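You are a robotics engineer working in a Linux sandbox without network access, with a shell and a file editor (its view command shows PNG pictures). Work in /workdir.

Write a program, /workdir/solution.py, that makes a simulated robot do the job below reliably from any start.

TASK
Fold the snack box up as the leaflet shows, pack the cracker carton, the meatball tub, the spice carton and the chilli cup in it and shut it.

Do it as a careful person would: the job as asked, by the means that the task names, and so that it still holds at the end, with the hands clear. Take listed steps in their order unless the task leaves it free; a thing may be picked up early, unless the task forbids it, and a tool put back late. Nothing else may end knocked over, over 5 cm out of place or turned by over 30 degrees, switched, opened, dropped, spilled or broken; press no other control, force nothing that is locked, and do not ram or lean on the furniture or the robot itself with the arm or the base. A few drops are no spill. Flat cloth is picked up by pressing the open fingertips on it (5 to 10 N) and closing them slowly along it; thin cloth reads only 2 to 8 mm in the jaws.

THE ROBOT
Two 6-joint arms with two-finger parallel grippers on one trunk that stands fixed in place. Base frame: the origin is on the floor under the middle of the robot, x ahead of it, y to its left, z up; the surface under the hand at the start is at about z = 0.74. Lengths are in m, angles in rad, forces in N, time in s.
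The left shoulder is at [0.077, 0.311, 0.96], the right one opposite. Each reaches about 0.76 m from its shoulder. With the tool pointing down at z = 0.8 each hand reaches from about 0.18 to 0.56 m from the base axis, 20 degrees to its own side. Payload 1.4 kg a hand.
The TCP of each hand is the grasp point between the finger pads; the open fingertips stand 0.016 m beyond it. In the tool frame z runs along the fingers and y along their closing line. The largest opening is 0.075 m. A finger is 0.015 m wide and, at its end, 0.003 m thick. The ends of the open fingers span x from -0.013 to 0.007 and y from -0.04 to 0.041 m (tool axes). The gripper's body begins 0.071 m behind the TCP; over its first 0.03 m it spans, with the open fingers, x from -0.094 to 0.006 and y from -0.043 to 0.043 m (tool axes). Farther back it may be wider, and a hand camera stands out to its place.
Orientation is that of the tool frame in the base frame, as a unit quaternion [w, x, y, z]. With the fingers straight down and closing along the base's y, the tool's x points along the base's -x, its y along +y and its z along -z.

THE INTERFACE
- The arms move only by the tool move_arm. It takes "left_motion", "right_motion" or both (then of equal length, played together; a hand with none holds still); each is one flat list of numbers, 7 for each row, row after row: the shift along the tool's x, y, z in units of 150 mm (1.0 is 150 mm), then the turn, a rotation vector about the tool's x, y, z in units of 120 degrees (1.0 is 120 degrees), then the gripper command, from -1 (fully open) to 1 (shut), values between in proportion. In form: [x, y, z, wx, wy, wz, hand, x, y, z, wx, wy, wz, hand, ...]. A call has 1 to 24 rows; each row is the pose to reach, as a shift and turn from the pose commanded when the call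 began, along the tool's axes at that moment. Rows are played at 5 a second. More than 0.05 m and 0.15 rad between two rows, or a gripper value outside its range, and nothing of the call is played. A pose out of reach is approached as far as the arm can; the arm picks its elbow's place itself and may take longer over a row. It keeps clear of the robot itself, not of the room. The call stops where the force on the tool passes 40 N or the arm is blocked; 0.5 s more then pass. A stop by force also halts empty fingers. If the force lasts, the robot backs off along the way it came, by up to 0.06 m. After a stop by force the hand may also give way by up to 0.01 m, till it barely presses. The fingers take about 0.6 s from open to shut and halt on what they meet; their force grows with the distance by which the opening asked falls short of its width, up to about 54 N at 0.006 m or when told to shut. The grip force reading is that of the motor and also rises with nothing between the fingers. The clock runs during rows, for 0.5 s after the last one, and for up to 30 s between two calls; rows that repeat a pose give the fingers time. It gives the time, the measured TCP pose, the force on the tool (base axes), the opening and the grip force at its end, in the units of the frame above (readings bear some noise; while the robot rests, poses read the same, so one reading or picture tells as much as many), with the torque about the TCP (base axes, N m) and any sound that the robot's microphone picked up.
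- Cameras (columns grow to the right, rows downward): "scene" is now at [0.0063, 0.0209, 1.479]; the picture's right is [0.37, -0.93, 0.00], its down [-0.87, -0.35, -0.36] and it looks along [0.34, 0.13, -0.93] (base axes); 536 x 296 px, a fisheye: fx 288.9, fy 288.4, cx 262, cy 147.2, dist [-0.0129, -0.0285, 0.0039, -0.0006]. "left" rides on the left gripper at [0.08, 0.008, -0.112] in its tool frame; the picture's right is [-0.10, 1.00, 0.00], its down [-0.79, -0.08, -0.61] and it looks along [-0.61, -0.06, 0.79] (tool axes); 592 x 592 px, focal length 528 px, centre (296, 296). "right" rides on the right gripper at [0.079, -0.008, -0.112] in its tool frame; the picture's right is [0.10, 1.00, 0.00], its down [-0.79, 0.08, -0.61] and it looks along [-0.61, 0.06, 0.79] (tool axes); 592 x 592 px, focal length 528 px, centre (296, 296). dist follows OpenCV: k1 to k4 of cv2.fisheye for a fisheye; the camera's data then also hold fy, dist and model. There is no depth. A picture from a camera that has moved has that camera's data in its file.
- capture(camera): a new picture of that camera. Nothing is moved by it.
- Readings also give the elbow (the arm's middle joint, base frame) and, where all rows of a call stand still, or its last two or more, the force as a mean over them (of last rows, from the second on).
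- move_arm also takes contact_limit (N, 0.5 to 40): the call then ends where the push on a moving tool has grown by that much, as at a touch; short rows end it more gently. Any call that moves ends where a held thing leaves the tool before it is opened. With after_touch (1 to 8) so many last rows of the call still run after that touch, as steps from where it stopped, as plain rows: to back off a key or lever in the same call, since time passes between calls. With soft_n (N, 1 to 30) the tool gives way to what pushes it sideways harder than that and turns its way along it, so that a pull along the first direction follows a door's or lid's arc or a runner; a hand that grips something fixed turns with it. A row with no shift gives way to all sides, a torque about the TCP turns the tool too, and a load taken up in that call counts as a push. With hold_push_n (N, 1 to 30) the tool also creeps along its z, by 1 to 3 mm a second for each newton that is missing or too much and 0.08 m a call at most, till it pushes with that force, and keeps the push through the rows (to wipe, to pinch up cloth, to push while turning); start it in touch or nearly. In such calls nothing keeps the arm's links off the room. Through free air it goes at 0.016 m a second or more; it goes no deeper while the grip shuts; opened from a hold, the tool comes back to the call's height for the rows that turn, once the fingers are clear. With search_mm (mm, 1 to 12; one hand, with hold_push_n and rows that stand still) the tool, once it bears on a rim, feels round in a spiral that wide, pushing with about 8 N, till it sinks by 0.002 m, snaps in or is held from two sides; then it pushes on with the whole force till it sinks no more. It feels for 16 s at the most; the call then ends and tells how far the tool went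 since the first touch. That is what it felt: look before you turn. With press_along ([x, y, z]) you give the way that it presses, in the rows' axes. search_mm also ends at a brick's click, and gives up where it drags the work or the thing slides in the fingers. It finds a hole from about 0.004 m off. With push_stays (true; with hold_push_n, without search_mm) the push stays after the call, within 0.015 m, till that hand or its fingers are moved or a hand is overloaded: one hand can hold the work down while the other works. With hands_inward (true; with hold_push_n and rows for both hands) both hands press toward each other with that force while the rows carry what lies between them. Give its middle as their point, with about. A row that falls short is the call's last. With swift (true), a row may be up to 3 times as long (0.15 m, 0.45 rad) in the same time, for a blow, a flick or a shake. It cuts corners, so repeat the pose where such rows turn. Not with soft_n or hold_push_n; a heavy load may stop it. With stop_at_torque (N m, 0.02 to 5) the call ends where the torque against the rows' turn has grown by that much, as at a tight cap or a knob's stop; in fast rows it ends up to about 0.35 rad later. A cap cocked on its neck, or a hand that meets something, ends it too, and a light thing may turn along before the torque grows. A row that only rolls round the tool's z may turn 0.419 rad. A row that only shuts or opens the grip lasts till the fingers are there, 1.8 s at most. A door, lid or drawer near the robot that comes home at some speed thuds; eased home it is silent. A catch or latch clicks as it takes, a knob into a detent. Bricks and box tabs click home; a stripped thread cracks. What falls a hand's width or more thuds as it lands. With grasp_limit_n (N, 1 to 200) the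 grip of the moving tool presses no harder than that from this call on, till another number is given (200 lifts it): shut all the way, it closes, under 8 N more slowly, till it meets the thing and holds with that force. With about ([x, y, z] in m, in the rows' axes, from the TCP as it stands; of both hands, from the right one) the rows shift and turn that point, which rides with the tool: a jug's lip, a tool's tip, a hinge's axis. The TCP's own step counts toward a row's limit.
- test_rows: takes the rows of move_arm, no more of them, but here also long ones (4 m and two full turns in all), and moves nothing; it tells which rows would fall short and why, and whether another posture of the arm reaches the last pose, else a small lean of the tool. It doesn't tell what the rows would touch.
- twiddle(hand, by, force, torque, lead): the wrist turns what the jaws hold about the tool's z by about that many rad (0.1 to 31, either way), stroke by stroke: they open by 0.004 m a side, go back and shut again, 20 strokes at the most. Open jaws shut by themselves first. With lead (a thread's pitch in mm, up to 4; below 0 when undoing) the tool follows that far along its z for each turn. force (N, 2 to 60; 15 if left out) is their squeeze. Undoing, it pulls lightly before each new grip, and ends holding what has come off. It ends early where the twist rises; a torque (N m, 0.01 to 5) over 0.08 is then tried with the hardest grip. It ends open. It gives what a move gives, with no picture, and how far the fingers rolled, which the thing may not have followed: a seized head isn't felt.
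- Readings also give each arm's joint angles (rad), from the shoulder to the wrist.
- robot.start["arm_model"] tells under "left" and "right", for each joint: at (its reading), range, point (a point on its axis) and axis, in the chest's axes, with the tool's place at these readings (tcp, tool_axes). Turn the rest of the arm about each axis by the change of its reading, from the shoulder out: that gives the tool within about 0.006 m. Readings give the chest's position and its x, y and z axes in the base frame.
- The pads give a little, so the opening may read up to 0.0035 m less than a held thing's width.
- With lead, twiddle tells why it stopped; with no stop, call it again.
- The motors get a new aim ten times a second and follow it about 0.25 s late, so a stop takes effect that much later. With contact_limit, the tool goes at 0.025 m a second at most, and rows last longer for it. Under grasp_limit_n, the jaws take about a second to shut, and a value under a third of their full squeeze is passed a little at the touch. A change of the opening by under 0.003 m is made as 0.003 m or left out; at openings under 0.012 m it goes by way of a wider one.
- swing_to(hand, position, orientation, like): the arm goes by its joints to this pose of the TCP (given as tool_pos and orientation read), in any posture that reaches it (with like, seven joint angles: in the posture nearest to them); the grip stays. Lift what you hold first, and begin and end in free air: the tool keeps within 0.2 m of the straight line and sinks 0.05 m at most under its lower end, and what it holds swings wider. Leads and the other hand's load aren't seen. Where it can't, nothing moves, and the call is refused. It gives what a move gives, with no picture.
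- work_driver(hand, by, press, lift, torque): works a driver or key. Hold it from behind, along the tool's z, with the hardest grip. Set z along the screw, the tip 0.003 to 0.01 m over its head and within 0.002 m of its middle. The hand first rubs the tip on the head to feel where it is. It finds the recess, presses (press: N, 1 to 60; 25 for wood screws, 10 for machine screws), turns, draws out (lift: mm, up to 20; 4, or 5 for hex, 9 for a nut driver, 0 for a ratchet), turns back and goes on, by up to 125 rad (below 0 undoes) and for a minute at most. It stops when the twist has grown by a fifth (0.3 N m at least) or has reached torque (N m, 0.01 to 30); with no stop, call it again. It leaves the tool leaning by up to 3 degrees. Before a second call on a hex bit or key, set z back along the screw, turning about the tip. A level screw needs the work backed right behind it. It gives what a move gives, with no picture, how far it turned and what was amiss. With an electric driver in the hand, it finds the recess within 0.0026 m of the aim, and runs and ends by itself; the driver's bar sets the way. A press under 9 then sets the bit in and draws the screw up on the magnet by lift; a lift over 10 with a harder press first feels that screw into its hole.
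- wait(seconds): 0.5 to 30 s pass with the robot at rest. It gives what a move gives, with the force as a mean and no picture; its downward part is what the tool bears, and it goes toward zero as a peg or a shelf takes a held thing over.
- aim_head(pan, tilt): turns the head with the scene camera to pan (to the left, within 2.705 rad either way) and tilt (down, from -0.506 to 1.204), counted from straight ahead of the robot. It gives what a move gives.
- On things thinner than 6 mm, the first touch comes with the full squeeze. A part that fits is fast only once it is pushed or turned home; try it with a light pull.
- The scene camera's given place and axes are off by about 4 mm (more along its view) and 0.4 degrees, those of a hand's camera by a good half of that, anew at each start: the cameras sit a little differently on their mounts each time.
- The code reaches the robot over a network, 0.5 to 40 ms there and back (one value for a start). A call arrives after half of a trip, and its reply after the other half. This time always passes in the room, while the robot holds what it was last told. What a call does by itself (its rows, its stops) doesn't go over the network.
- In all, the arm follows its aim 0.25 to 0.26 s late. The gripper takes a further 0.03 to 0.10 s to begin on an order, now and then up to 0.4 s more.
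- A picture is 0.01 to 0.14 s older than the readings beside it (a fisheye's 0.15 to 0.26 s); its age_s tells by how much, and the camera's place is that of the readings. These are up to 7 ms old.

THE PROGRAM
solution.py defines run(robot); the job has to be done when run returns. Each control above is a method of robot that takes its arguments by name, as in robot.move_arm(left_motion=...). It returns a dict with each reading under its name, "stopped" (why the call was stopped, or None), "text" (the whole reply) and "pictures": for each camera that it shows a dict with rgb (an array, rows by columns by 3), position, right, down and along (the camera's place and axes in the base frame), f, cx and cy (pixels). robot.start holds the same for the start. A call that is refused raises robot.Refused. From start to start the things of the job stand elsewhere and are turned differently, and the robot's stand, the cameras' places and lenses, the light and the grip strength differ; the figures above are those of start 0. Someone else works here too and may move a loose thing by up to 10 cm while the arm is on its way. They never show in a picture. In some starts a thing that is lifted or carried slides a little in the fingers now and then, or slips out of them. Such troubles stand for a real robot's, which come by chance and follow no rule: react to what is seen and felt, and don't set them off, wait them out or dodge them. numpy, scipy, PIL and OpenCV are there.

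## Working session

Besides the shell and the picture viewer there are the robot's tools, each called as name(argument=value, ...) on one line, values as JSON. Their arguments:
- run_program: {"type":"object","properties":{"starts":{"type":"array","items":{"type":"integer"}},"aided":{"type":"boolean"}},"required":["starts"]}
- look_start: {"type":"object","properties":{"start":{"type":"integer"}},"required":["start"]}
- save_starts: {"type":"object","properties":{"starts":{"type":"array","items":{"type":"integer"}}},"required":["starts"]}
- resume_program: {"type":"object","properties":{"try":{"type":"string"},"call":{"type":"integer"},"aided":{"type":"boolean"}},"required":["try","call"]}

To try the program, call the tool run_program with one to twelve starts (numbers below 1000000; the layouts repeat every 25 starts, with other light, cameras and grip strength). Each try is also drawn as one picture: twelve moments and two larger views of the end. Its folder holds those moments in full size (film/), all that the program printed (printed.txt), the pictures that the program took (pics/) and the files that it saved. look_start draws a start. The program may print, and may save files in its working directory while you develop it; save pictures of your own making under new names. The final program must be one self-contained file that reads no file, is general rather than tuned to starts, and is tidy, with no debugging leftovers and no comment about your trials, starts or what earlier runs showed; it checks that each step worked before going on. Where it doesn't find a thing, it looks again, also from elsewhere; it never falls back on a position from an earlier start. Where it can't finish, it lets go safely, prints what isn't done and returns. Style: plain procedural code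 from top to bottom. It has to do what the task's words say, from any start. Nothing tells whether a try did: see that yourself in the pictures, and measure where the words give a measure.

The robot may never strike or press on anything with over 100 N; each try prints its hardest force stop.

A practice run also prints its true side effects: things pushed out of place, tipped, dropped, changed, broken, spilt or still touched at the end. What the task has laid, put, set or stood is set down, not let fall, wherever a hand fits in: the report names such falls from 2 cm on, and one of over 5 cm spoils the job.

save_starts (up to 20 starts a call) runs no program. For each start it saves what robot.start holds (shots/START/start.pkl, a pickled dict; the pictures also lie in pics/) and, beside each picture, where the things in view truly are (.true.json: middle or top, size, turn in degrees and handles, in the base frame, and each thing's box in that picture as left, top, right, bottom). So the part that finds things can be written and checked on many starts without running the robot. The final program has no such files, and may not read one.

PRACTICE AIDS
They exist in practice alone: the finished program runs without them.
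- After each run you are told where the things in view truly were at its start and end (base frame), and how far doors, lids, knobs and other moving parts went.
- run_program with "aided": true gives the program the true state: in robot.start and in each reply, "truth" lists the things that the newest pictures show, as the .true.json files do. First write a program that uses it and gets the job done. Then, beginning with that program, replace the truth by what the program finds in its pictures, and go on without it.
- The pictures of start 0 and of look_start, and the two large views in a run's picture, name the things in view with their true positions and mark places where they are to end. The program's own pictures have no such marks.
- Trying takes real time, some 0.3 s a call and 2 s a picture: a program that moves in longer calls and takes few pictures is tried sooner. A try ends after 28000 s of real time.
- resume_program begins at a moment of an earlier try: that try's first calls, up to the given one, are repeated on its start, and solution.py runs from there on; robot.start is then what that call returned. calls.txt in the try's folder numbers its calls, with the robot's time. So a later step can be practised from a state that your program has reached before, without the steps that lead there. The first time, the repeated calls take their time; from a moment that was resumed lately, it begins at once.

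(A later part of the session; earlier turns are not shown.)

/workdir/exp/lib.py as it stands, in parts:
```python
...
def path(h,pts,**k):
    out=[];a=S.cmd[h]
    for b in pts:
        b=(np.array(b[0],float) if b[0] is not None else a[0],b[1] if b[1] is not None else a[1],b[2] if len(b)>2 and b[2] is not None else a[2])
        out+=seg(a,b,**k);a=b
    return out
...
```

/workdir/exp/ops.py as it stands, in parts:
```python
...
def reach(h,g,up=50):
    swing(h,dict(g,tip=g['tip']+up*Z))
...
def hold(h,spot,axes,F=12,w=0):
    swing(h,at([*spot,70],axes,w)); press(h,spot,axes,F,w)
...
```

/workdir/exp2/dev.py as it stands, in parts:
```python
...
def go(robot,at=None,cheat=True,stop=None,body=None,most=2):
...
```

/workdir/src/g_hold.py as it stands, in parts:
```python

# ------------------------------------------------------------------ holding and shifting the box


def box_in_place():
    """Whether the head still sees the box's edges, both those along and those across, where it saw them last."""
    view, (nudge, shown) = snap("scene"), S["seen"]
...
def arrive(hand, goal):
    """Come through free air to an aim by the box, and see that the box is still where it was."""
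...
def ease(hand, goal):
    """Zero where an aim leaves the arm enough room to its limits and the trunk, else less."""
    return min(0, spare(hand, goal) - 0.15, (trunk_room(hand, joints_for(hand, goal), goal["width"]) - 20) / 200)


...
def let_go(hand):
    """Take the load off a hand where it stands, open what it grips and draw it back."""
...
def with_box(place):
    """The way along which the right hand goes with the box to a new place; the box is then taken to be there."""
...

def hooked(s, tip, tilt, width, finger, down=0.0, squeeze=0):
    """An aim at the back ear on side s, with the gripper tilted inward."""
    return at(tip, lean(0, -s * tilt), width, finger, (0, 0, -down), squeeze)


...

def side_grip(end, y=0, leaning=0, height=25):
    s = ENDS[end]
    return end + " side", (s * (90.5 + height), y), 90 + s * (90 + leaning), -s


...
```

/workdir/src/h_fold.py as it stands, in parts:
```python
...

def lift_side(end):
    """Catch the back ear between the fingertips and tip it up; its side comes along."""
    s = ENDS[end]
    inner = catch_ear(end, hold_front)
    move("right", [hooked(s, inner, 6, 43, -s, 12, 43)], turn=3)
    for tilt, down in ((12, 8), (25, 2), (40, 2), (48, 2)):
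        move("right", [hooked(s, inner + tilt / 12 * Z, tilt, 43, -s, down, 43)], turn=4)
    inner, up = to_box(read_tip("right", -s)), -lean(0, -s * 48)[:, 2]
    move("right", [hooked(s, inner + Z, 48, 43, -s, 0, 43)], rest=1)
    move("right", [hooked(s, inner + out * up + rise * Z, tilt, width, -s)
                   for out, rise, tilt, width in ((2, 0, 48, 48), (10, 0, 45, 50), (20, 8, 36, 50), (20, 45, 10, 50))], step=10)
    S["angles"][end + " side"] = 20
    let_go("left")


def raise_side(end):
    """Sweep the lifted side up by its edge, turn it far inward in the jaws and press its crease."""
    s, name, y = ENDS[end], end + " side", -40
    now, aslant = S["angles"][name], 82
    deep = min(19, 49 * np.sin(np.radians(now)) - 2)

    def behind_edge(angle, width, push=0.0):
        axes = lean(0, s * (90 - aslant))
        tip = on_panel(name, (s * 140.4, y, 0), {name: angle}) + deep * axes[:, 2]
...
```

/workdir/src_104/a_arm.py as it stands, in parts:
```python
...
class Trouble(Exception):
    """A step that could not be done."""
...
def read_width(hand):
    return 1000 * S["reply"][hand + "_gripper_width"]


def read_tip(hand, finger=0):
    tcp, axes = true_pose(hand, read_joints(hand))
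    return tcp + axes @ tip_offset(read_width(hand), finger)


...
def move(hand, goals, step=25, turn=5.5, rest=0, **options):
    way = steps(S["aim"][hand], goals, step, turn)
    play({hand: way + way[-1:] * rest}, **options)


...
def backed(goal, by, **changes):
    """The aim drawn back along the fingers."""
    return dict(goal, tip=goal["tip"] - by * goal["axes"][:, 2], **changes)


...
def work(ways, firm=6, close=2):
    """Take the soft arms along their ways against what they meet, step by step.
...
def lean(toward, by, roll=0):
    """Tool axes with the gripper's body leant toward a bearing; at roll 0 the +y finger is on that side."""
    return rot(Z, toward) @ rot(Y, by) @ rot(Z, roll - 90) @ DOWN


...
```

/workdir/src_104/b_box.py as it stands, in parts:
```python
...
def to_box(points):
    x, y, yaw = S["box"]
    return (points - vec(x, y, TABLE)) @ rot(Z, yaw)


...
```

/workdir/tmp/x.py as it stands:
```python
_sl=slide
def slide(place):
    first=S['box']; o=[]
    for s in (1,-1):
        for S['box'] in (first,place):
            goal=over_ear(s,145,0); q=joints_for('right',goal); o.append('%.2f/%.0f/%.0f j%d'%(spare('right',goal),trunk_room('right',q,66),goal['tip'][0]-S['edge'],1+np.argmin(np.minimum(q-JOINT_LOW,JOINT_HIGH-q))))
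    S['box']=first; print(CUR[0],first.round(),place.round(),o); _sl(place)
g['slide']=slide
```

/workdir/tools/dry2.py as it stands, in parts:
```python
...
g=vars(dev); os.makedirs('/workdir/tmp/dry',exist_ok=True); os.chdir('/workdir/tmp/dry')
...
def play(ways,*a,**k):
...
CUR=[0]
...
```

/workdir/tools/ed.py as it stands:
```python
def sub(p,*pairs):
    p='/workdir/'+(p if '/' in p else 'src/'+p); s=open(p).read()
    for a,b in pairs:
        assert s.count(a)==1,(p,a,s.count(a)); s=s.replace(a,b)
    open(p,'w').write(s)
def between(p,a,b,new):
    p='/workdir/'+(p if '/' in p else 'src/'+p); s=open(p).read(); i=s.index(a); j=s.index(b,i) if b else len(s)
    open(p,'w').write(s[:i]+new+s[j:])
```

```bash
cd /workdir && STOP=lift_side python3 tools/dry2.py "range(25)" /workdir/tmp/x.py 2>&1 | grep -v "^The box\|^Stopped because dev" | tail -40
```

```text
0 [ 381. -231.  -24.] [ 399. -282.    0.] ['0.35/180/270 j6', '0.37/176/343 j4', '0.16/-22/5 j6', '0.58/51/53 j3']
1 [ 393. -330.    6.] [ 393. -237.    0.] ['0.28/176/548 j4', '0.44/176/538 j4', '0.78/58/260 j3', '0.47/46/248 j3']
2 [462. -87.  12.] [ 425. -235.    0.] ['-0.12/170/376 j3', '0.30/175/321 j4', '0.54/143/93 j6', '0.60/78/31 j3']
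3 [ 348. -162.    3.] [ 393. -235.    0.] ['0.53/178/303 j6', '0.44/176/343 j4', '0.26/7/14 j3', '0.47/46/53 j3']
4 [ 396. -192.    0.] [ 393. -239.    0.] ['0.46/176/541 j6', '0.44/176/538 j4', '0.43/49/251 j3', '0.48/46/248 j3']
5 [ 534. -183.  -30.] [ 470. -235.    0.] ['0.09/175/314 j6', '-0.12/171/321 j3', '-0.23/120/62 j6', '0.75/123/31 j6']
6 [345. -78.  21.] [ 398. -235.    0.] ['0.42/176/317 j4', '0.43/176/342 j4', '0.47/50/46 j3', '0.49/50/52 j3']
7 [ 423. -216.    9.] [ 425. -235.    0.] ['0.21/175/333 j4', '0.30/175/321 j4', '0.69/96/47 j3', '0.60/78/31 j3']
8 [ 459. -261.    9.] [ 473. -249.    0.] ['-0.12/171/321 j3', '-0.12/170/321 j3', '0.89/132/35 j3', '0.79/126/31 j6']
9 [ 333. -141.   15.] [ 393. -235.    0.] ['0.56/177/500 j6', '0.44/176/538 j4', '0.34/21/220 j3', '0.47/46/248 j3']
10 [ 429. -168.   -6.] [ 467. -235.    0.] ['0.39/175/271 j6', '-0.12/171/321 j3', '0.37/64/-17 j6', '0.75/120/31 j6']
11 [ 405. -177.   -6.] [ 393. -235.    0.] ['0.45/176/538 j6', '0.44/176/538 j4', '0.39/40/250 j3', '0.47/46/248 j3']
12 [ 393. -108.   -3.] [ 393. -235.    0.] ['0.33/176/331 j6', '0.44/176/337 j4', '0.17/36/42 j6', '0.47/46/47 j3']
13 [ 390. -144.   27.] [ 416. -235.    0.] ['0.18/176/326 j4', '0.35/175/321 j4', '0.75/111/68 j3', '0.56/69/31 j3']
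14 [462. -66.  15.] [ 425. -235.    0.] ['-0.12/168/380 j3', '0.30/175/321 j4', '0.55/151/100 j6', '0.60/78/31 j3']
15 [ 414. -318.  -24.] [ 399. -309.    0.] ['0.48/177/306 j6', '0.34/176/346 j4', '0.40/8/41 j3', '0.65/51/56 j3']
16 [ 372. -141.   -6.] [ 446. -235.    0.] ['0.37/178/235 j6', '0.16/176/321 j4', '0.22/7/-53 j6', '0.68/99/31 j3']
17 [ 387. -132.  -21.] [ 434. -235.    0.] ['0.14/180/227 j6', '0.25/175/321 j4', '-0.34/-14/-44 j6', '0.63/87/31 j3']
18 [ 489. -231.  -12.] [ 463. -245.    0.] ['-0.12/170/321 j3', '-0.12/171/320 j3', '0.44/108/38 j6', '0.77/116/30 j3']
19 [ 273. -234.  -15.] [ 399. -247.    0.] ['0.56/115/386 j6', '0.41/176/544 j4', '-0.11/-31/106 j3', '0.51/52/254 j3']
20 [ 369. -264.    3.] [ 399. -286.    0.] ['0.49/176/519 j4', '0.37/176/544 j4', '0.48/28/230 j3', '0.59/51/254 j3']
21 [ 444. -219.  -12.] [ 482. -238.    0.] ['0.36/175/258 j6', '-0.12/171/321 j3', '0.42/63/-25 j6', '0.75/135/31 j6']
22 [ 483. -117.  -12.] [ 422. -235.    0.] ['0.18/175/357 j6', '0.31/175/321 j4', '0.03/102/74 j6', '0.59/75/31 j3']
23 [ 417. -285.    0.] [ 425. -301.    0.] ['0.28/175/313 j4', '0.20/176/321 j4', '0.66/70/23 j3', '0.72/78/31 j3']
24 [ 426. -147.   12.] [ 422. -235.    0.] ['0.13/176/343 j4', '0.31/175/321 j4', '0.69/107/60 j3', '0.59/75/31 j3']
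slide:126 | card to things | 0:13 1:2 2:7 4:13 5:6 6:14 9:1 12:14 13:12 14:1 22:6
slide:128 | right things | 3:3
slide:128 | right limit j3 | 5:0 10:0 21:0
slide:129 | right limit j3 | 5:-0 10:-0 21:-0
park:13>swing:110 | right limit j3 | 5:-0 10:-0 21:-0
slide:126 | right limit j3 | 21:0
```

```bash
cd /workdir && cat > tmp/e1.py <<'E'
import sys; sys.path.insert(0,'tools')
from ed import *
between('h_fold.py','def lift_side(end):','def raise_side(end):','''def lift_side(end):
    """Catch the back ear between the fingertips and tip it up; its side comes along."""
    ear = ENDS[end], 1
    inner = catch_ear(ear, hold_front)
    for tilt, down in ((12, 8), (25, 2), (40, 2), (48, 2)):
        move("right", [hooked(ear, inner + tilt / 12 * Z, tilt, 43, INNER, down, 43)], turn=4)
    inner, up = to_box(read_tip("right", -ENDS[end])), -lean(0, -ENDS[end] * 48)[:, 2]
    move("right", [hooked(ear, inner + Z, 48, 43, INNER, 0, 43)], rest=1)
    move("right", [hooked(ear, inner + out * up + rise * Z, tilt, width, INNER)
                   for out, rise, tilt, width in ((2, 0, 48, 48), (10, 0, 45, 50), (20, 8, 36, 50), (20, 45, 10, 50))], step=10)
    S["angles"][end + " side"] = 20
    let_go("left")


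''')
between('g_hold.py','def hooked(','def side_grip(','''def hooked(ear, tip, tilt, width, which, down=0.0, squeeze=0):
    """An aim for the outer or inner fingertip at a back ear. ear: its end of the box and which way round the hand is."""
    s, flip = ear
    return at(tip, lean(0, -s * tilt, 90 - 90 * flip), width, s * flip * which, (0, 0, -down), squeeze)


def beside_ear(ear, out, z, down=0):
    return hooked(ear, (ear[0] * out, -104, z), -4, 66, OUTER, down)


def catch_ear(ear, hold=None):
    """One fingertip feels for the flat back ear's outer edge, the other slides into the slit beside it. Tells where that is."""
    s, finger = ear[0], ear[0] * ear[1]
    arrive("right", beside_ear(ear, 145, 60))
    if hold:
        hold()
    move("right", [beside_ear(ear, 145, 22)], rest=2, grasp_limit_n=7.5)
    move("right", [beside_ear(ear, 145, 1), beside_ear(ear, 145, 0, 3)], step=4)
    floor = to_box(read_tip("right", finger))[2]
    work({"right": [dict(beside_ear(ear, 138, floor), force=rot(Z, S["box"][2]) @ vec(-s * (2 if hold else 1), 0, -2))]}, firm=3, close=3)
    outer = vec(*to_box(read_tip("right", finger))[:2], floor)
    closing = zip(np.r_[np.arange(66, 42, -2.5), 43.5, 43.5, 43.5], [-3.5, -2.7, -1.9, -1, 0] + [1] * 8, [2, 5, 9] + [12] * 10)
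    play({"right": [hooked(ear, outer, -4, 66, OUTER, 3, 66)]
          + [hooked(ear, outer + [-s * width, 0, 2], tilt, width, INNER, down, width) for width, tilt, down in closing]})
    inner = vec(*to_box(read_tip("right", finger))[:2], floor) - 43 * s * X
    for _ in range(4):
        if read_width("right") > 41:
            move("right", [hooked(ear, inner, 1, 43, INNER, 9, 43)], step=4, rest=2, grasp_limit_n=22)
        if read_width("right") < 43.5:
            break
    if not 41 < read_width("right") < 44:
        raise Trouble("the fingertips did not catch the back ear")
    inner = vec(*to_box(read_tip("right", -finger))[:2], floor + 1)
    move("right", [hooked(ear, inner, 6, 43, INNER, 12, 43)], turn=3)
    return inner


def slide(place):
    """Draw the flat blank over the table by the back ear that is the easier to reach."""
    first, ears, margins = S["box"], [(s, flip) for flip in (1, -1) for s in (-1, 1)], []
    for ear in ears:
        catching, S["box"] = beside_ear(ear, 145, 0), place
        leaving, S["box"] = hooked(ear, (95 * ear[0], -104, 3), 6, 43, INNER), first
        margins.append(min(ease("right", catching), ease("right", leaving), (catching["tip"][0] - S["edge"] - 15) / 100))
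    ear = ears[np.argmax(margins)]
    move("right", [hooked(ear, catch_ear(ear) + 2 * Z, 6, 43, INNER, 0, 43)], rest=1)
    play(with_box(place))
    inner = to_box(read_tip("right", -ear[0] * ear[1]))
    move("right", [hooked(ear, inner, 6, 55, INNER)], rest=2)
    move("right", [backed(S["aim"]["right"], 50)], step=10)


''')
sub('g_hold.py',('''holding and shifting the box

''','''holding and shifting the box

OUTER, INNER = 1, -1

'''))
E
python3 tmp/e1.py; cat > tmp/x.py <<'E'
_ce=catch_ear
def catch_ear(ear,hold=None):
    print(CUR[0],ear,'%.2f'%ease('right',beside_ear(ear,145,0)),end='; '); return _ce(ear,hold)
g['catch_ear']=catch_ear
E
STOP=lift_side python3 tools/dry2.py "range(25)" /workdir/tmp/x.py 2>&1 | sed 's/Stopped because dev.*//' | tr '\n' ' ' | sed 's/slide:/\nslide:/g'
```

```text
0 (1, 1) 0.00;  1 (-1, 1) 0.00;  2 (-1, 1) 0.00;  3 (1, 1) 0.00;  4 (-1, 1) 0.00;  5 (-1, -1) 0.00;  6 (-1, 1) 0.00;  7 (-1, 1) 0.00;  8 (-1, 1) 0.00;  9 (-1, 1) 0.00;  10 (1, 1) 0.00;  11 (-1, 1) 0.00;  12 (-1, 1) 0.00;  13 (-1, 1) 0.00;  14 (-1, 1) 0.00;  15 (1, 1) 0.00;  16 (1, 1) 0.00;  17 (1, -1) 0.00;  18 (-1, 1) 0.00;  19 (1, 1) 0.00;  20 (-1, 1) 0.00;  21 (1, 1) 0.00;  22 (1, 1) 0.00;  23 (-1, 1) 0.00;  24 (-1, 1) 0.00;  
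slide:132 | card to things | 0:13 1:2 2:7 4:13 5:6 6:14 9:1 12:14 13:12 14:1 22:6 
```

```bash
cd /workdir && cat > solution.py <<'E'
import sys; sys.path.insert(0,'/workdir/exp2')
import dev
def run(robot): dev.go(robot,most=9,stop='raise_side')
E
```

```text
(no output)
```

run_program(starts=[5,14,17,21], aided=true)

```text
start 5: the program ran to its end; ended at 314 s after 146 calls; force stops 0; side effects: none; picture: runs/105_start5/film.png
truly, at the start (base frame, m): snack box middle [0.527, -0.183, 0.741], turned 151.0 degrees; cracker carton middle [0.509, 0.14, 0.761], turned 173.0 degrees; snack box inside top [0.527, -0.184, 0.743], turned 151.0 degrees; meatball tub middle [0.593, 0.336, 0.762], turned 173.0 degrees; spice carton middle [0.578, 0.207, 0.76], turned 173.0 degrees; chilli cup middle [0.511, 0.281, 0.761], turned 173.0 degrees; snack box right side middle [0.426, -0.127, 0.741], turned to 0.0 degrees (shut 90.0, open 0.0); snack box right back ear middle [0.375, -0.219, 0.741], turned to 0.0 degrees (shut 90.0, open 0.0); snack box right front ear middle [0.478, -0.033, 0.741], turned to -0.0 degrees (shut 90.0, open 0.0); snack box right lid wing middle [0.333, -0.316, 0.741], turned to 0.0 degrees (shut 90.0, open 0.0); snack box back wall middle [0.476, -0.276, 0.741], turned to -0.0 degrees (shut 90.0, open 0.0); snack box front wall middle [0.579, -0.09, 0.741], turned to -0.0 degrees (shut 90.0, open 0.0); snack box wall top middle [0.592, -0.065, 0.741], turned to -0.0 degrees (shut 90.0, open 0.0); snack box inner wall middle [0.606, -0.041, 0.741], turned to 0.0 degrees (shut 90.0, open 0.0); snack box lid middle [0.427, -0.364, 0.741], turned to 0.0 degrees (shut 90.0, open 0.0); snack box left side middle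 [0.629, -0.239, 0.741], turned to 0.0 degrees (shut 90.0, open 0.0)
truly, at the end (base frame, m): snack box middle [0.471, -0.231, 0.742], turned -179.0 degrees; cracker carton middle [0.509, 0.14, 0.761], turned 173.0 degrees; snack box inside top [0.471, -0.233, 0.743], turned -179.0 degrees; meatball tub middle [0.593, 0.336, 0.762], turned 173.0 degrees; spice carton middle [0.578, 0.207, 0.76], turned 173.0 degrees; chilli cup middle [0.511, 0.281, 0.761], turned 173.0 degrees; snack box right lid wing middle [0.369, -0.444, 0.742], turned to 0.0 degrees (shut 90.0, open 0.0); snack box lid flap middle [0.476, -0.535, 0.742], turned to 0.1 degrees (shut 90.0, open 0.0); snack box right back ear middle [0.358, -0.339, 0.75], turned to 1.1 degrees (shut 90.0, open 0.0); snack box lid middle [0.474, -0.439, 0.741], turned to 0.0 degrees (shut 90.0, open 0.0)
truly, parts that move: snack box right side turns from 90 (shut) to 0 (open) degrees: 0 at the start, -0.1 to 40.5 on the way, 18.5 at the end; snack box right back ear turns from 90 (shut) to 0 (open) degrees: 0 at the start, -2 to 3.5 on the way, 1.1 at the end; snack box right front ear turns from 90 (shut) to 0 (open) degrees: -0 at the start, -0 to 0.8 on the way, 0.8 at the end; snack box right lid wing turns from 90 (shut) to 0 (open) degrees: 0 at the start, 0 to 0 on the way, 0 at the end; snack box back wall turns from 90 (shut) to 0 (open) degrees: -0 at the start, -2.1 to -0 on the way, -0 at the end; snack box front wall turns from 90 (shut) to 0 (open) degrees: -0 at the start, -0 to 0.6 on the way, 0 at the end; snack box wall top turns from 90 (shut) to 0 (open) degrees: -0 at the start, -0 to -0 on the way, 0 at the end; snack box inner wall turns from 90 (shut) to 0 (open) degrees: 0 at the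 start, 0 to 0 on the way, 0 at the end

start 14: the program ran to its end; ended at 319 s after 145 calls; force stops 0; side effects: none; picture: runs/105_start14/film.png
truly, at the start (base frame, m): snack box middle [0.461, -0.065, 0.742], turned -166.0 degrees; cracker carton middle [0.386, 0.268, 0.761], turned 76.0 degrees; snack box inside top [0.461, -0.066, 0.743], turned -166.0 degrees; meatball tub middle [0.57, 0.159, 0.763], turned 76.0 degrees; spice carton middle [0.444, 0.191, 0.761], turned 76.0 degrees; chilli cup middle [0.526, 0.247, 0.761], turned 76.0 degrees; snack box right side middle [0.348, -0.092, 0.742], turned to -0.0 degrees (shut 90.0, open 0.0); snack box right front ear middle [0.322, 0.012, 0.742], turned to -0.0 degrees (shut 90.0, open 0.0); snack box right back ear middle [0.373, -0.195, 0.742], turned to 0.0 degrees (shut 90.0, open 0.0); snack box front wall middle [0.435, 0.039, 0.742], turned to -0.0 degrees (shut 90.0, open 0.0); snack box wall top middle [0.429, 0.066, 0.742], turned to -0.0 degrees (shut 90.0, open 0.0); snack box back wall middle [0.486, -0.168, 0.742], turned to 0.0 degrees (shut 90.0, open 0.0); snack box inner wall middle [0.422, 0.092, 0.742], turned to -0.0 degrees (shut 90.0, open 0.0); snack box right lid wing middle [0.408, -0.294, 0.742], turned to -0.0 degrees (shut 90.0, open 0.0); goods board middle [0.482, 0.217, 0.746], turned 76.0 degrees; snack box left side middle [0.573, -0.037, 0.742], turned to 0.0 degrees (shut 90.0, open 0.0)
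truly, at the end (base frame, m): snack box middle [0.425, -0.234, 0.742], turned -180.0 degrees; cracker carton middle [0.386, 0.267, 0.761], turned 76.0 degrees; snack box inside top [0.425, -0.236, 0.743], turned -180.0 degrees; meatball tub middle [0.57, 0.159, 0.762], turned 76.0 degrees; spice carton middle [0.444, 0.191, 0.76], turned 76.0 degrees; chilli cup middle [0.526, 0.247, 0.761], turned 76.0 degrees; snack box right lid wing middle [0.321, -0.445, 0.742], turned to 0.0 degrees (shut 90.0, open 0.0); snack box lid flap middle [0.428, -0.538, 0.742], turned to -0.0 degrees (shut 90.0, open 0.0); snack box right back ear middle [0.312, -0.341, 0.751], turned to 1.1 degrees (shut 90.0, open 0.0); snack box lid middle [0.427, -0.441, 0.742], turned to 0.0 degrees (shut 90.0, open 0.0)
truly, parts that move: snack box right side turns from 90 (shut) to 0 (open) degrees: -0 at the start, -0 to 47.7 on the way, 21.6 at the end; snack box right front ear turns from 90 (shut) to 0 (open) degrees: -0 at the start, -0 to 1 on the way, 1 at the end; snack box right back ear turns from 90 (shut) to 0 (open) degrees: 0 at the start, -2.1 to 2.5 on the way, 1.1 at the end; snack box front wall turns from 90 (shut) to 0 (open) degrees: -0 at the start, -0.1 to 0.5 on the way, 0 at the end; snack box wall top turns from 90 (shut) to 0 (open) degrees: -0 at the start, -0 to -0 on the way, 0 at the end; snack box back wall turns from 90 (shut) to 0 (open) degrees: 0 at the start, -1.9 to 0 on the way, -0 at the end; snack box inner wall turns from 90 (shut) to 0 (open) degrees: -0 at the start, -0 to -0 on the way, 0 at the end; snack box right lid wing turns from 90 (shut) to 0 (open) degrees: -0 at the start, -0 to -0 on the way, 0 at the end

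start 17: the program ran to its end; ended at 385 s after 178 calls; force stops 0; side effects: none; picture: runs/105_start17/film.png
truly, at the start (base frame, m): snack box middle [0.393, -0.135, 0.741], turned 160.0 degrees; cracker carton middle [0.394, 0.13, 0.761], turned 150.0 degrees; snack box inside top [0.392, -0.137, 0.743], turned 160.0 degrees; meatball tub middle [0.547, 0.278, 0.762], turned 150.0 degrees; spice carton middle [0.483, 0.165, 0.76], turned 150.0 degrees; chilli cup middle [0.45, 0.259, 0.761], turned 150.0 degrees; snack box right side middle [0.284, -0.095, 0.741], turned to -0.0 degrees (shut 90.0, open 0.0); snack box right front ear middle [0.321, 0.006, 0.741], turned to -0.0 degrees (shut 90.0, open 0.0); snack box front wall middle [0.429, -0.035, 0.741], turned to -0.0 degrees (shut 90.0, open 0.0); snack box right back ear middle [0.248, -0.194, 0.741], turned to 0.0 degrees (shut 90.0, open 0.0); goods board middle [0.467, 0.209, 0.746], turned 150.0 degrees; snack box wall top middle [0.439, -0.009, 0.741], turned to -0.0 degrees (shut 90.0, open 0.0); snack box back wall middle [0.356, -0.235, 0.741], turned to -0.0 degrees (shut 90.0, open 0.0); snack box inner wall middle [0.448, 0.017, 0.741], turned to -0.0 degrees (shut 90.0, open 0.0); snack box left side middle [0.502, -0.175, 0.741], turned to 0.0 degrees (shut 90.0, open 0.0); snack box left front ear middle [0.539, -0.074, 0.741], turned to -0.0 degrees (shut 90.0, open 0.0)
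truly, at the end (base frame, m): snack box middle [0.433, -0.231, 0.742], turned -179.0 degrees; cracker carton middle [0.394, 0.13, 0.761], turned 150.0 degrees; snack box inside top [0.433, -0.233, 0.743], turned -179.0 degrees; meatball tub middle [0.547, 0.278, 0.762], turned 150.0 degrees; spice carton middle [0.483, 0.165, 0.76], turned 150.0 degrees; chilli cup middle [0.45, 0.259, 0.761], turned 150.0 degrees; snack box right lid wing middle [0.33, -0.443, 0.742], turned to 0.1 degrees (shut 90.0, open 0.0); snack box lid flap middle [0.437, -0.535, 0.742], turned to 0.0 degrees (shut 90.0, open 0.0); snack box right back ear middle [0.32, -0.339, 0.75], turned to 1.1 degrees (shut 90.0, open 0.0); snack box lid middle [0.436, -0.439, 0.741], turned to 0.0 degrees (shut 90.0, open 0.0)
truly, parts that move: snack box right side turns from 90 (shut) to 0 (open) degrees: -0 at the start, -0 to 46.8 on the way, 20.3 at the end; snack box right front ear turns from 90 (shut) to 0 (open) degrees: -0 at the start, -0 to 0.8 on the way, 0.8 at the end; snack box front wall turns from 90 (shut) to 0 (open) degrees: -0 at the start, -0 to 0.7 on the way, 0 at the end; snack box right back ear turns from 90 (shut) to 0 (open) degrees: 0 at the start, -2.7 to 1.1 on the way, 1.1 at the end; snack box wall top turns from 90 (shut) to 0 (open) degrees: -0 at the start, -0 to 0.1 on the way, 0.1 at the end; snack box back wall turns from 90 (shut) to 0 (open) degrees: -0 at the start, -2.5 to -0 on the way, -0 at the end; snack box inner wall turns from 90 (shut) to 0 (open) degrees: -0 at the start, -0 to -0 on the way, 0 at the end; snack box left side turns from 90 (shut) to 0 (open) degrees: 0 at the start, 0 to 4.4 on the way, 1.1 at the end

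start 21: the program ran to its end; ended at 349 s after 169 calls; force stops 0; side effects: none; picture: runs/105_start21/film.png
truly, at the start (base frame, m): snack box middle [0.438, -0.221, 0.741], turned 169.0 degrees; cracker carton middle [0.441, 0.056, 0.761], turned -162.0 degrees; snack box inside top [0.438, -0.223, 0.743], turned 169.0 degrees; meatball tub middle [0.434, 0.27, 0.762], turned -162.0 degrees; spice carton middle [0.475, 0.146, 0.76], turned -162.0 degrees; chilli cup middle [0.383, 0.185, 0.761], turned -162.0 degrees; snack box right side middle [0.325, -0.198, 0.741], turned to -0.0 degrees (shut 90.0, open 0.0); snack box right front ear middle [0.346, -0.093, 0.741], turned to -0.0 degrees (shut 90.0, open 0.0); snack box front wall middle [0.459, -0.117, 0.741], turned to -0.0 degrees (shut 90.0, open 0.0); snack box right back ear middle [0.304, -0.302, 0.741], turned to 0.0 degrees (shut 90.0, open 0.0); snack box wall top middle [0.465, -0.09, 0.741], turned to -0.0 degrees (shut 90.0, open 0.0); snack box back wall middle [0.417, -0.325, 0.741], turned to -0.0 degrees (shut 90.0, open 0.0); snack box inner wall middle [0.47, -0.063, 0.741], turned to 0.0 degrees (shut 90.0, open 0.0); snack box left side middle [0.552, -0.244, 0.741], turned to 0.0 degrees (shut 90.0, open 0.0); snack box left front ear middle [0.573, -0.139, 0.741], turned to -0.0 degrees (shut 90.0, open 0.0); snack box right lid wing middle [0.293, -0.407, 0.741], turned to 0.0 degrees (shut 90.0, open 0.0)
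truly, at the end (base frame, m): snack box middle [0.476, -0.248, 0.742], turned 180.0 degrees; cracker carton middle [0.441, 0.056, 0.761], turned -162.0 degrees; snack box inside top [0.476, -0.249, 0.743], turned 180.0 degrees; meatball tub middle [0.434, 0.27, 0.762], turned -162.0 degrees; spice carton middle [0.475, 0.146, 0.76], turned -162.0 degrees; chilli cup middle [0.383, 0.185, 0.761], turned -162.0 degrees; snack box right lid wing middle [0.37, -0.458, 0.742], turned to 0.0 degrees (shut 90.0, open 0.0); snack box right back ear middle [0.361, -0.353, 0.75], turned to 1.0 degrees (shut 90.0, open 0.0); snack box lid flap middle [0.475, -0.551, 0.742], turned to 0.0 degrees (shut 90.0, open 0.0); snack box lid middle [0.475, -0.455, 0.741], turned to 0.0 degrees (shut 90.0, open 0.0)
truly, parts that move: snack box right side turns from 90 (shut) to 0 (open) degrees: -0 at the start, -0 to 39.5 on the way, 18.3 at the end; snack box right front ear turns from 90 (shut) to 0 (open) degrees: -0 at the start, -0 to 0.9 on the way, 0.9 at the end; snack box front wall turns from 90 (shut) to 0 (open) degrees: -0 at the start, -0 to 0.6 on the way, 0 at the end; snack box right back ear turns from 90 (shut) to 0 (open) degrees: 0 at the start, -2 to 2.7 on the way, 1 at the end; snack box wall top turns from 90 (shut) to 0 (open) degrees: -0 at the start, -0 to -0 on the way, 0 at the end; snack box back wall turns from 90 (shut) to 0 (open) degrees: -0 at the start, -1.8 to -0 on the way, -0 at the end; snack box inner wall turns from 90 (shut) to 0 (open) degrees: 0 at the start, 0 to 0 on the way, 0 at the end; snack box left side turns from 90 (shut) to 0 (open) degrees: 0 at the start, -0.1 to 5.7 on the way, 0.8 at the end
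```

```bash
cd /workdir && python3 tools/ls2.py 105 | cut -c1-700; python3 tools/lv.py 105 17 36 62 Sf,Ebf r | cut -c1-110; python3 tools/lv.py 105 21 44 60 Sf,Ebf r | cut -c1-110
```

```text
== start5
6 survey edge 297 board low 87 leaflet [ 678.5 -386.8] [751.5 26.8] box [ 530.7 -182.9 -29.1] box 527 -183 y-29 z0 t0 ; 37 slide @468 -232 y0 ; 110 lift_side near Sn18 ; Stopped because dev stop - not done: folding it up, packing the goods, shutting it ; END @471 -231 y1
== start14
6 survey edge 249 board low 103 leaflet [ 650.4 -389.5] [679.6 29.5] box [461.1 -62.9 13.7] box 461 -65 y14 z1 t0 ; 36 slide @423 -233 y0 ; 110 lift_side near Sn22 ; Stopped because dev stop - not done: folding it up, packing the goods, shutting it ; END @425 -234 y0
== start17
6 survey edge 252 board low 46 leaflet [ 677.3 -395.9] [662.7 23.9] box [ 389.9 -131.4 -20.3] box 393 -135 y-20 z0 t0 ; 39 slide @424 -233 y-1 ; 111 lift_side near T: fingertips did not catch the back ear ;  ; 142 lift_side near Sn20 ; Stopped because dev stop - not done: folding it up, packing the goods, shutting it ; END @433 -231 y1
== start21
6 survey edge 306 board low 5 leaflet [ 684.2 -443.8] [785.8 -36.2] box [ 443.7 -216.8 -11.1] box 438 -221 y-11 z0 t0 ; 38 slide @460 -241 y-2 ; 61 slide @474 -246 y-1 ; 134 lift_side near Sn18 ; Stopped because dev stop - not done: folding it up, packing the goods, shutting it ; END @476 -248 y0
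40 131>set_jaws: |r -17 -505 240 (-1 0 0) F 0.1 0.1 0.2 w66.0 g0 | Sf=0 Ebf=0 b 393 -135 -20
41 131>swing:110 |r 111 -101 60 (-1 3 -3) F 0.1 -0.4 0.3 w66.0 g0 | Sf=0 Ebf=0 b 393 -135 -20
43 131>catch_ear |r 146 -103 22 (1 1 0) F 0.0 0.1 -0.7 w66.0 g0 | Sf=0 Ebf=0 b 393 -135 -20
44 131>catch_ear |r 143 -104 1 (-2 -0 1) F 0.4 -0.2 -3.3 w66.0 g0 | Sf=0 Ebf=0 b 393 -135 -20
45 131>work:328 |r 143 -102 2 (5 2 1) F -0.0 -0.2 -2.4 w66.0 g0 | Sf=0 Ebf=0 b 393 -135 -20
46 131>work:328 |r 141 -103 1 (3 1 0) F -0.5 -0.3 -2.1 w66.0 g0 | Sf=0 Ebf=0 b 393 -135 -20
47 131>catch_ear |r 86 -103 2 (-12 -0 -1) F 0.3 -0.1 -11.8 w53.0 g8 | Sf=2 Ebf=0 b 393 -135 -20
48 131>catch_ear |r 94 -102 1 (-2 1 0) F 0.1 -0.2 -8.5 w42.7 g18 | Sf=0 Ebf=-0 b 391 -134 -20
49 131>catch_ear |r 93 -101 0 (-1 1 -1) F 0.2 -0.3 -11.6 w42.5 g18 | Sf=4 Ebf=-0 b 391 -134 -20
50 131>slide:131 |r 91 -103 3 (-3 -1 -1) F 0.3 0.2 0.2 w42.5 g18 | Sf=4 Ebf=0 b 388 -135 -20
51 132>slide:132 |r 89 -99 2 (-5 3 -2) F 0.6 -0.4 -0.3 w42.5 g18 | Sf=4 Ebf=-0 b 427 -233 -1
52 134>slide:134 |r 86 -98 2 (-3 1 0) F 0.5 -0.4 -0.5 w54.6 g0 | Sf=1 Ebf=-0 b 424 -233 -1
53 135>slide:135 |r 82 -98 50 (-2 1 -1) F -0.2 0.0 1.2 w54.6 g0 | Sf=1 Ebf=-0 b 424 -233 -1
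44 131>work:328 |r 144 -105 0 (6 -1 1) F -0.8 0.3 -2.3 w65.9 g0 | Sf=0 Ebf=0 b 438 -221 -11
45 131>work:328 |r 143 -105 1 (5 -1 1) F -1.6 0.2 -1.3 w66.2 g0 | Sf=-0 Ebf=0 b 438 -221 -11
46 131>work:328 |r 135 -104 -0 (-3 -0 -0) F -1.2 0.4 -2.4 w66.2 g1 | Sf=-0 Ebf=-0 b 436 -220 -12
47 131>catch_ear |r 79 -106 1 (-13 -2 -0) F 0.1 0.1 -11.2 w53.6 g5 | Sf=2 Ebf=1 b 432 -219 -12
48 131>catch_ear |r 87 -106 -1 (-2 0 -1) F 0.3 -0.1 -9.3 w42.8 g15 | Sf=-0 Ebf=-0 b 430 -219 -12
49 131>catch_ear |r 86 -106 -1 (-1 0 -2) F -0.3 -0.2 -10.8 w42.5 g18 | Sf=6 Ebf=0 b 430 -218 -12
50 131>slide:131 |r 84 -105 1 (-3 1 -2) F 0.0 -0.4 1.1 w42.5 g18 | Sf=5 Ebf=0 b 427 -218 -12
51 132>slide:132 |r 83 -107 3 (-4 -1 0) F 0.5 -0.0 -0.1 w42.5 g17 | Sf=4 Ebf=0 b 463 -242 -1
52 134>slide:134 |r 82 -107 5 (-1 -0 2) F 0.4 0.1 -1.1 w54.7 g0 | Sf=1 Ebf=0 b 460 -241 -2
53 135>slide:135 |r 74 -107 47 (-4 -1 -6) F 0.1 -0.3 1.8 w54.7 g0 | Sf=1 Ebf=0 b 460 -241 -2
```

```bash
cd /workdir && python3 tools/lv.py 105 17 118 135 Sn,Ebn r | cut -c1-110;  python3 tools/lv.py 105 17 149 160 Sn,Ebn r | cut -c1-110; grep -n "cal \|off" runs/105_start17/log.txt | cut -c1-220
```

```text
118 9>press:30 |r -111 -105 64 (1 -1 2) F 0.6 0.5 -2.7 w65.6 g0 | Sn=0 Ebn=0 b 424 -233 -1
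119 9>press:31 |r -111 -105 64 (1 -1 2) F 0.6 0.5 -2.7 w65.6 g0 | Sn=0 Ebn=0 b 424 -233 -1
120 9>press:32 |r -111 -105 64 (1 -1 2) F 0.6 0.5 -2.7 w65.6 g0 | Sn=0 Ebn=0 b 424 -233 -1
121 9>catch_ear |r -146 -106 22 (-1 -2 0) F 0.2 0.4 -0.9 w65.6 g0 | Sn=0 Ebn=0 b 424 -233 -1
122 9>catch_ear |r -146 -104 1 (-1 0 1) F 0.2 0.1 -3.6 w65.6 g0 | Sn=0 Ebn=0 b 424 -233 -1
123 9>work:328 |r -145 -102 1 (-7 2 0) F 1.0 0.1 -4.0 w65.3 g0 | Sn=0 Ebn=0 b 424 -233 -1
124 9>work:328 |r -145 -103 1 (-7 1 -0) F 1.2 0.3 -4.0 w65.6 g0 | Sn=0 Ebn=0 b 424 -233 -1
125 9>work:328 |r -144 -103 1 (-6 1 -0) F 1.4 0.5 -3.9 w65.3 g0 | Sn=0 Ebn=0 b 424 -233 -1
126 9>work:328 |r -144 -103 1 (-6 1 1) F 1.5 0.7 -4.7 w65.3 g0 | Sn=0 Ebn=0 b 424 -233 -1
127 9>catch_ear |r -89 -106 3 (11 -4 -0) F -0.8 0.1 -10.1 w51.7 g7 | Sn=2 Ebn=0 b 424 -233 -1
128 9>catch_ear |r -100 -106 3 (-2 -0 2) F 0.7 0.4 -12.4 w37.4 g14 | Sn=4 Ebn=-0 b 425 -233 -1
129 27>let_go:70 |r -101 -106 3 (-3 0 2) F 0.6 0.3 -12.4 w36.3 g19 | Sn=4 Ebn=-0 b 425 -233 -1
130 27>let_go:74 |r -101 -106 3 (-4 0 2) F 0.6 0.3 -12.3 w36.3 g19 | Sn=4 Ebn=-0 b 425 -233 -1
131 27>let_go:70 |r -120 -103 4 (-1 3 1) F 0.1 -0.3 0.4 w15.2 g0 | Sn=1 Ebn=-0 b 427 -233 0
132 27>let_go:73 |r -131 -103 5 (-12 3 2) F 1.9 0.6 -4.1 w55.7 g0 | Sn=-0 Ebn=-0 b 432 -232 0
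133 27>let_go:74 |r -119 -104 53 (-1 2 -1) F -0.3 -0.7 1.3 w55.9 g0 | Sn=0 Ebn=0 b 432 -232 0
149 9>press:31 |r -109 -101 65 (3 2 3) F 0.1 -0.1 -1.3 w66.0 g0 | Sn=0 Ebn=0 b 432 -232 0
150 9>press:32 |r -109 -101 65 (3 2 3) F 0.1 -0.1 -1.3 w66.0 g0 | Sn=0 Ebn=0 b 432 -232 0
151 9>catch_ear |r -145 -104 21 (-0 -0 -1) F 0.1 0.1 -0.3 w66.0 g0 | Sn=0 Ebn=0 b 432 -232 0
152 9>catch_ear |r -147 -104 1 (-2 0 1) F 0.3 0.2 -3.9 w66.0 g0 | Sn=0 Ebn=0 b 432 -232 0
153 9>work:328 |r -146 -102 1 (-8 2 -0) F 0.8 0.2 -3.4 w66.2 g0 | Sn=0 Ebn=0 b 432 -232 0
154 9>work:328 |r -145 -102 1 (-7 2 0) F 1.5 0.3 -4.2 w65.8 g0 | Sn=0 Ebn=0 b 432 -232 0
155 9>work:328 |r -145 -102 1 (-7 2 0) F 1.5 0.4 -4.4 w66.0 g0 | Sn=0 Ebn=0 b 432 -232 0
156 9>work:328 |r -145 -102 1 (-7 2 1) F 1.3 0.4 -4.6 w66.0 g0 | Sn=0 Ebn=0 b 432 -232 0
157 9>catch_ear |r -89 -106 2 (13 -4 -0) F -0.7 0.1 -10.6 w52.4 g6 | Sn=2 Ebn=0 b 432 -232 0
158 9>catch_ear |r -97 -106 0 (1 -0 -0) F -0.3 -0.1 -8.4 w42.5 g18 | Sn=0 Ebn=-0 b 433 -232 0
159 9>catch_ear |r -96 -105 -0 (1 1 -2) F -0.5 -0.5 -9.5 w42.5 g18 | Sn=5 Ebn=-0 b 433 -232 0
160 11>lift_side |r -96 -105 1 (1 1 -2) F -0.4 -0.7 -5.9 w42.5 g19 | Sn=11 Ebn=-1 b 433 -232 0
2:21 cal left 6 (1210, 1325) joints [-0.1  0.4  0.  -1.7 -0.7 -0.7] base [-5.1  3.8  3. ] lag [0.1 0.6 0.1 0.2 0.3 0.2] nudge 0.39 26s
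3:36 cal right 6 (918, 938) joints [ 0.   0.1  0.3  1.2  1.6 -4.4] base [ 4.7  9.7 -1.9] lag [0.1 0.8 0.1 0.3 0.4 0.1] nudge 0.19 23s
4:# 39 slide [ 428. -235.    0.] 62 t=146 Sf=1 box 424 -233 y-1 z1 t0 | off [-0.5 -0.2  0.3]  14s
5:86 cal left 11 (2287, 2509) joints [-0.2  0.2  0.3 -1.4 -0.8 -0.8] base [-6.1  2.4  0.7] lag [0.2 0.7 0.2 0.2 0.4 0.2] nudge 0.43 37s
6:109 cal right 11 (1660, 1734) joints [ 0.1 -0.2  0.4  1.5  1.7 -4.4] base [ 4.5  9.8 -2.5] lag [0.3 0.5 0.3 0.2 0.3 0.4] nudge 0.28 39s
8:142 t=318 Sf=1 box 432 -232 y0 z1 t0 | off [ 0.4  1.2 -0.1]  16s
9:# 142 lift_side near 176 t=380 Sf=1 Sn=20 Eff=1 Efn=1 Ebn=1 box 433 -231 y1 z1 t0 | off [ 0.  -0.2 -0.5]  15s
```

```bash
cd /workdir && cat > solution.py <<'E'
import sys; sys.path.insert(0,'/workdir/exp2')
import dev
def run(robot): dev.go(robot,most=9)
E
```

```text
(no output)
```

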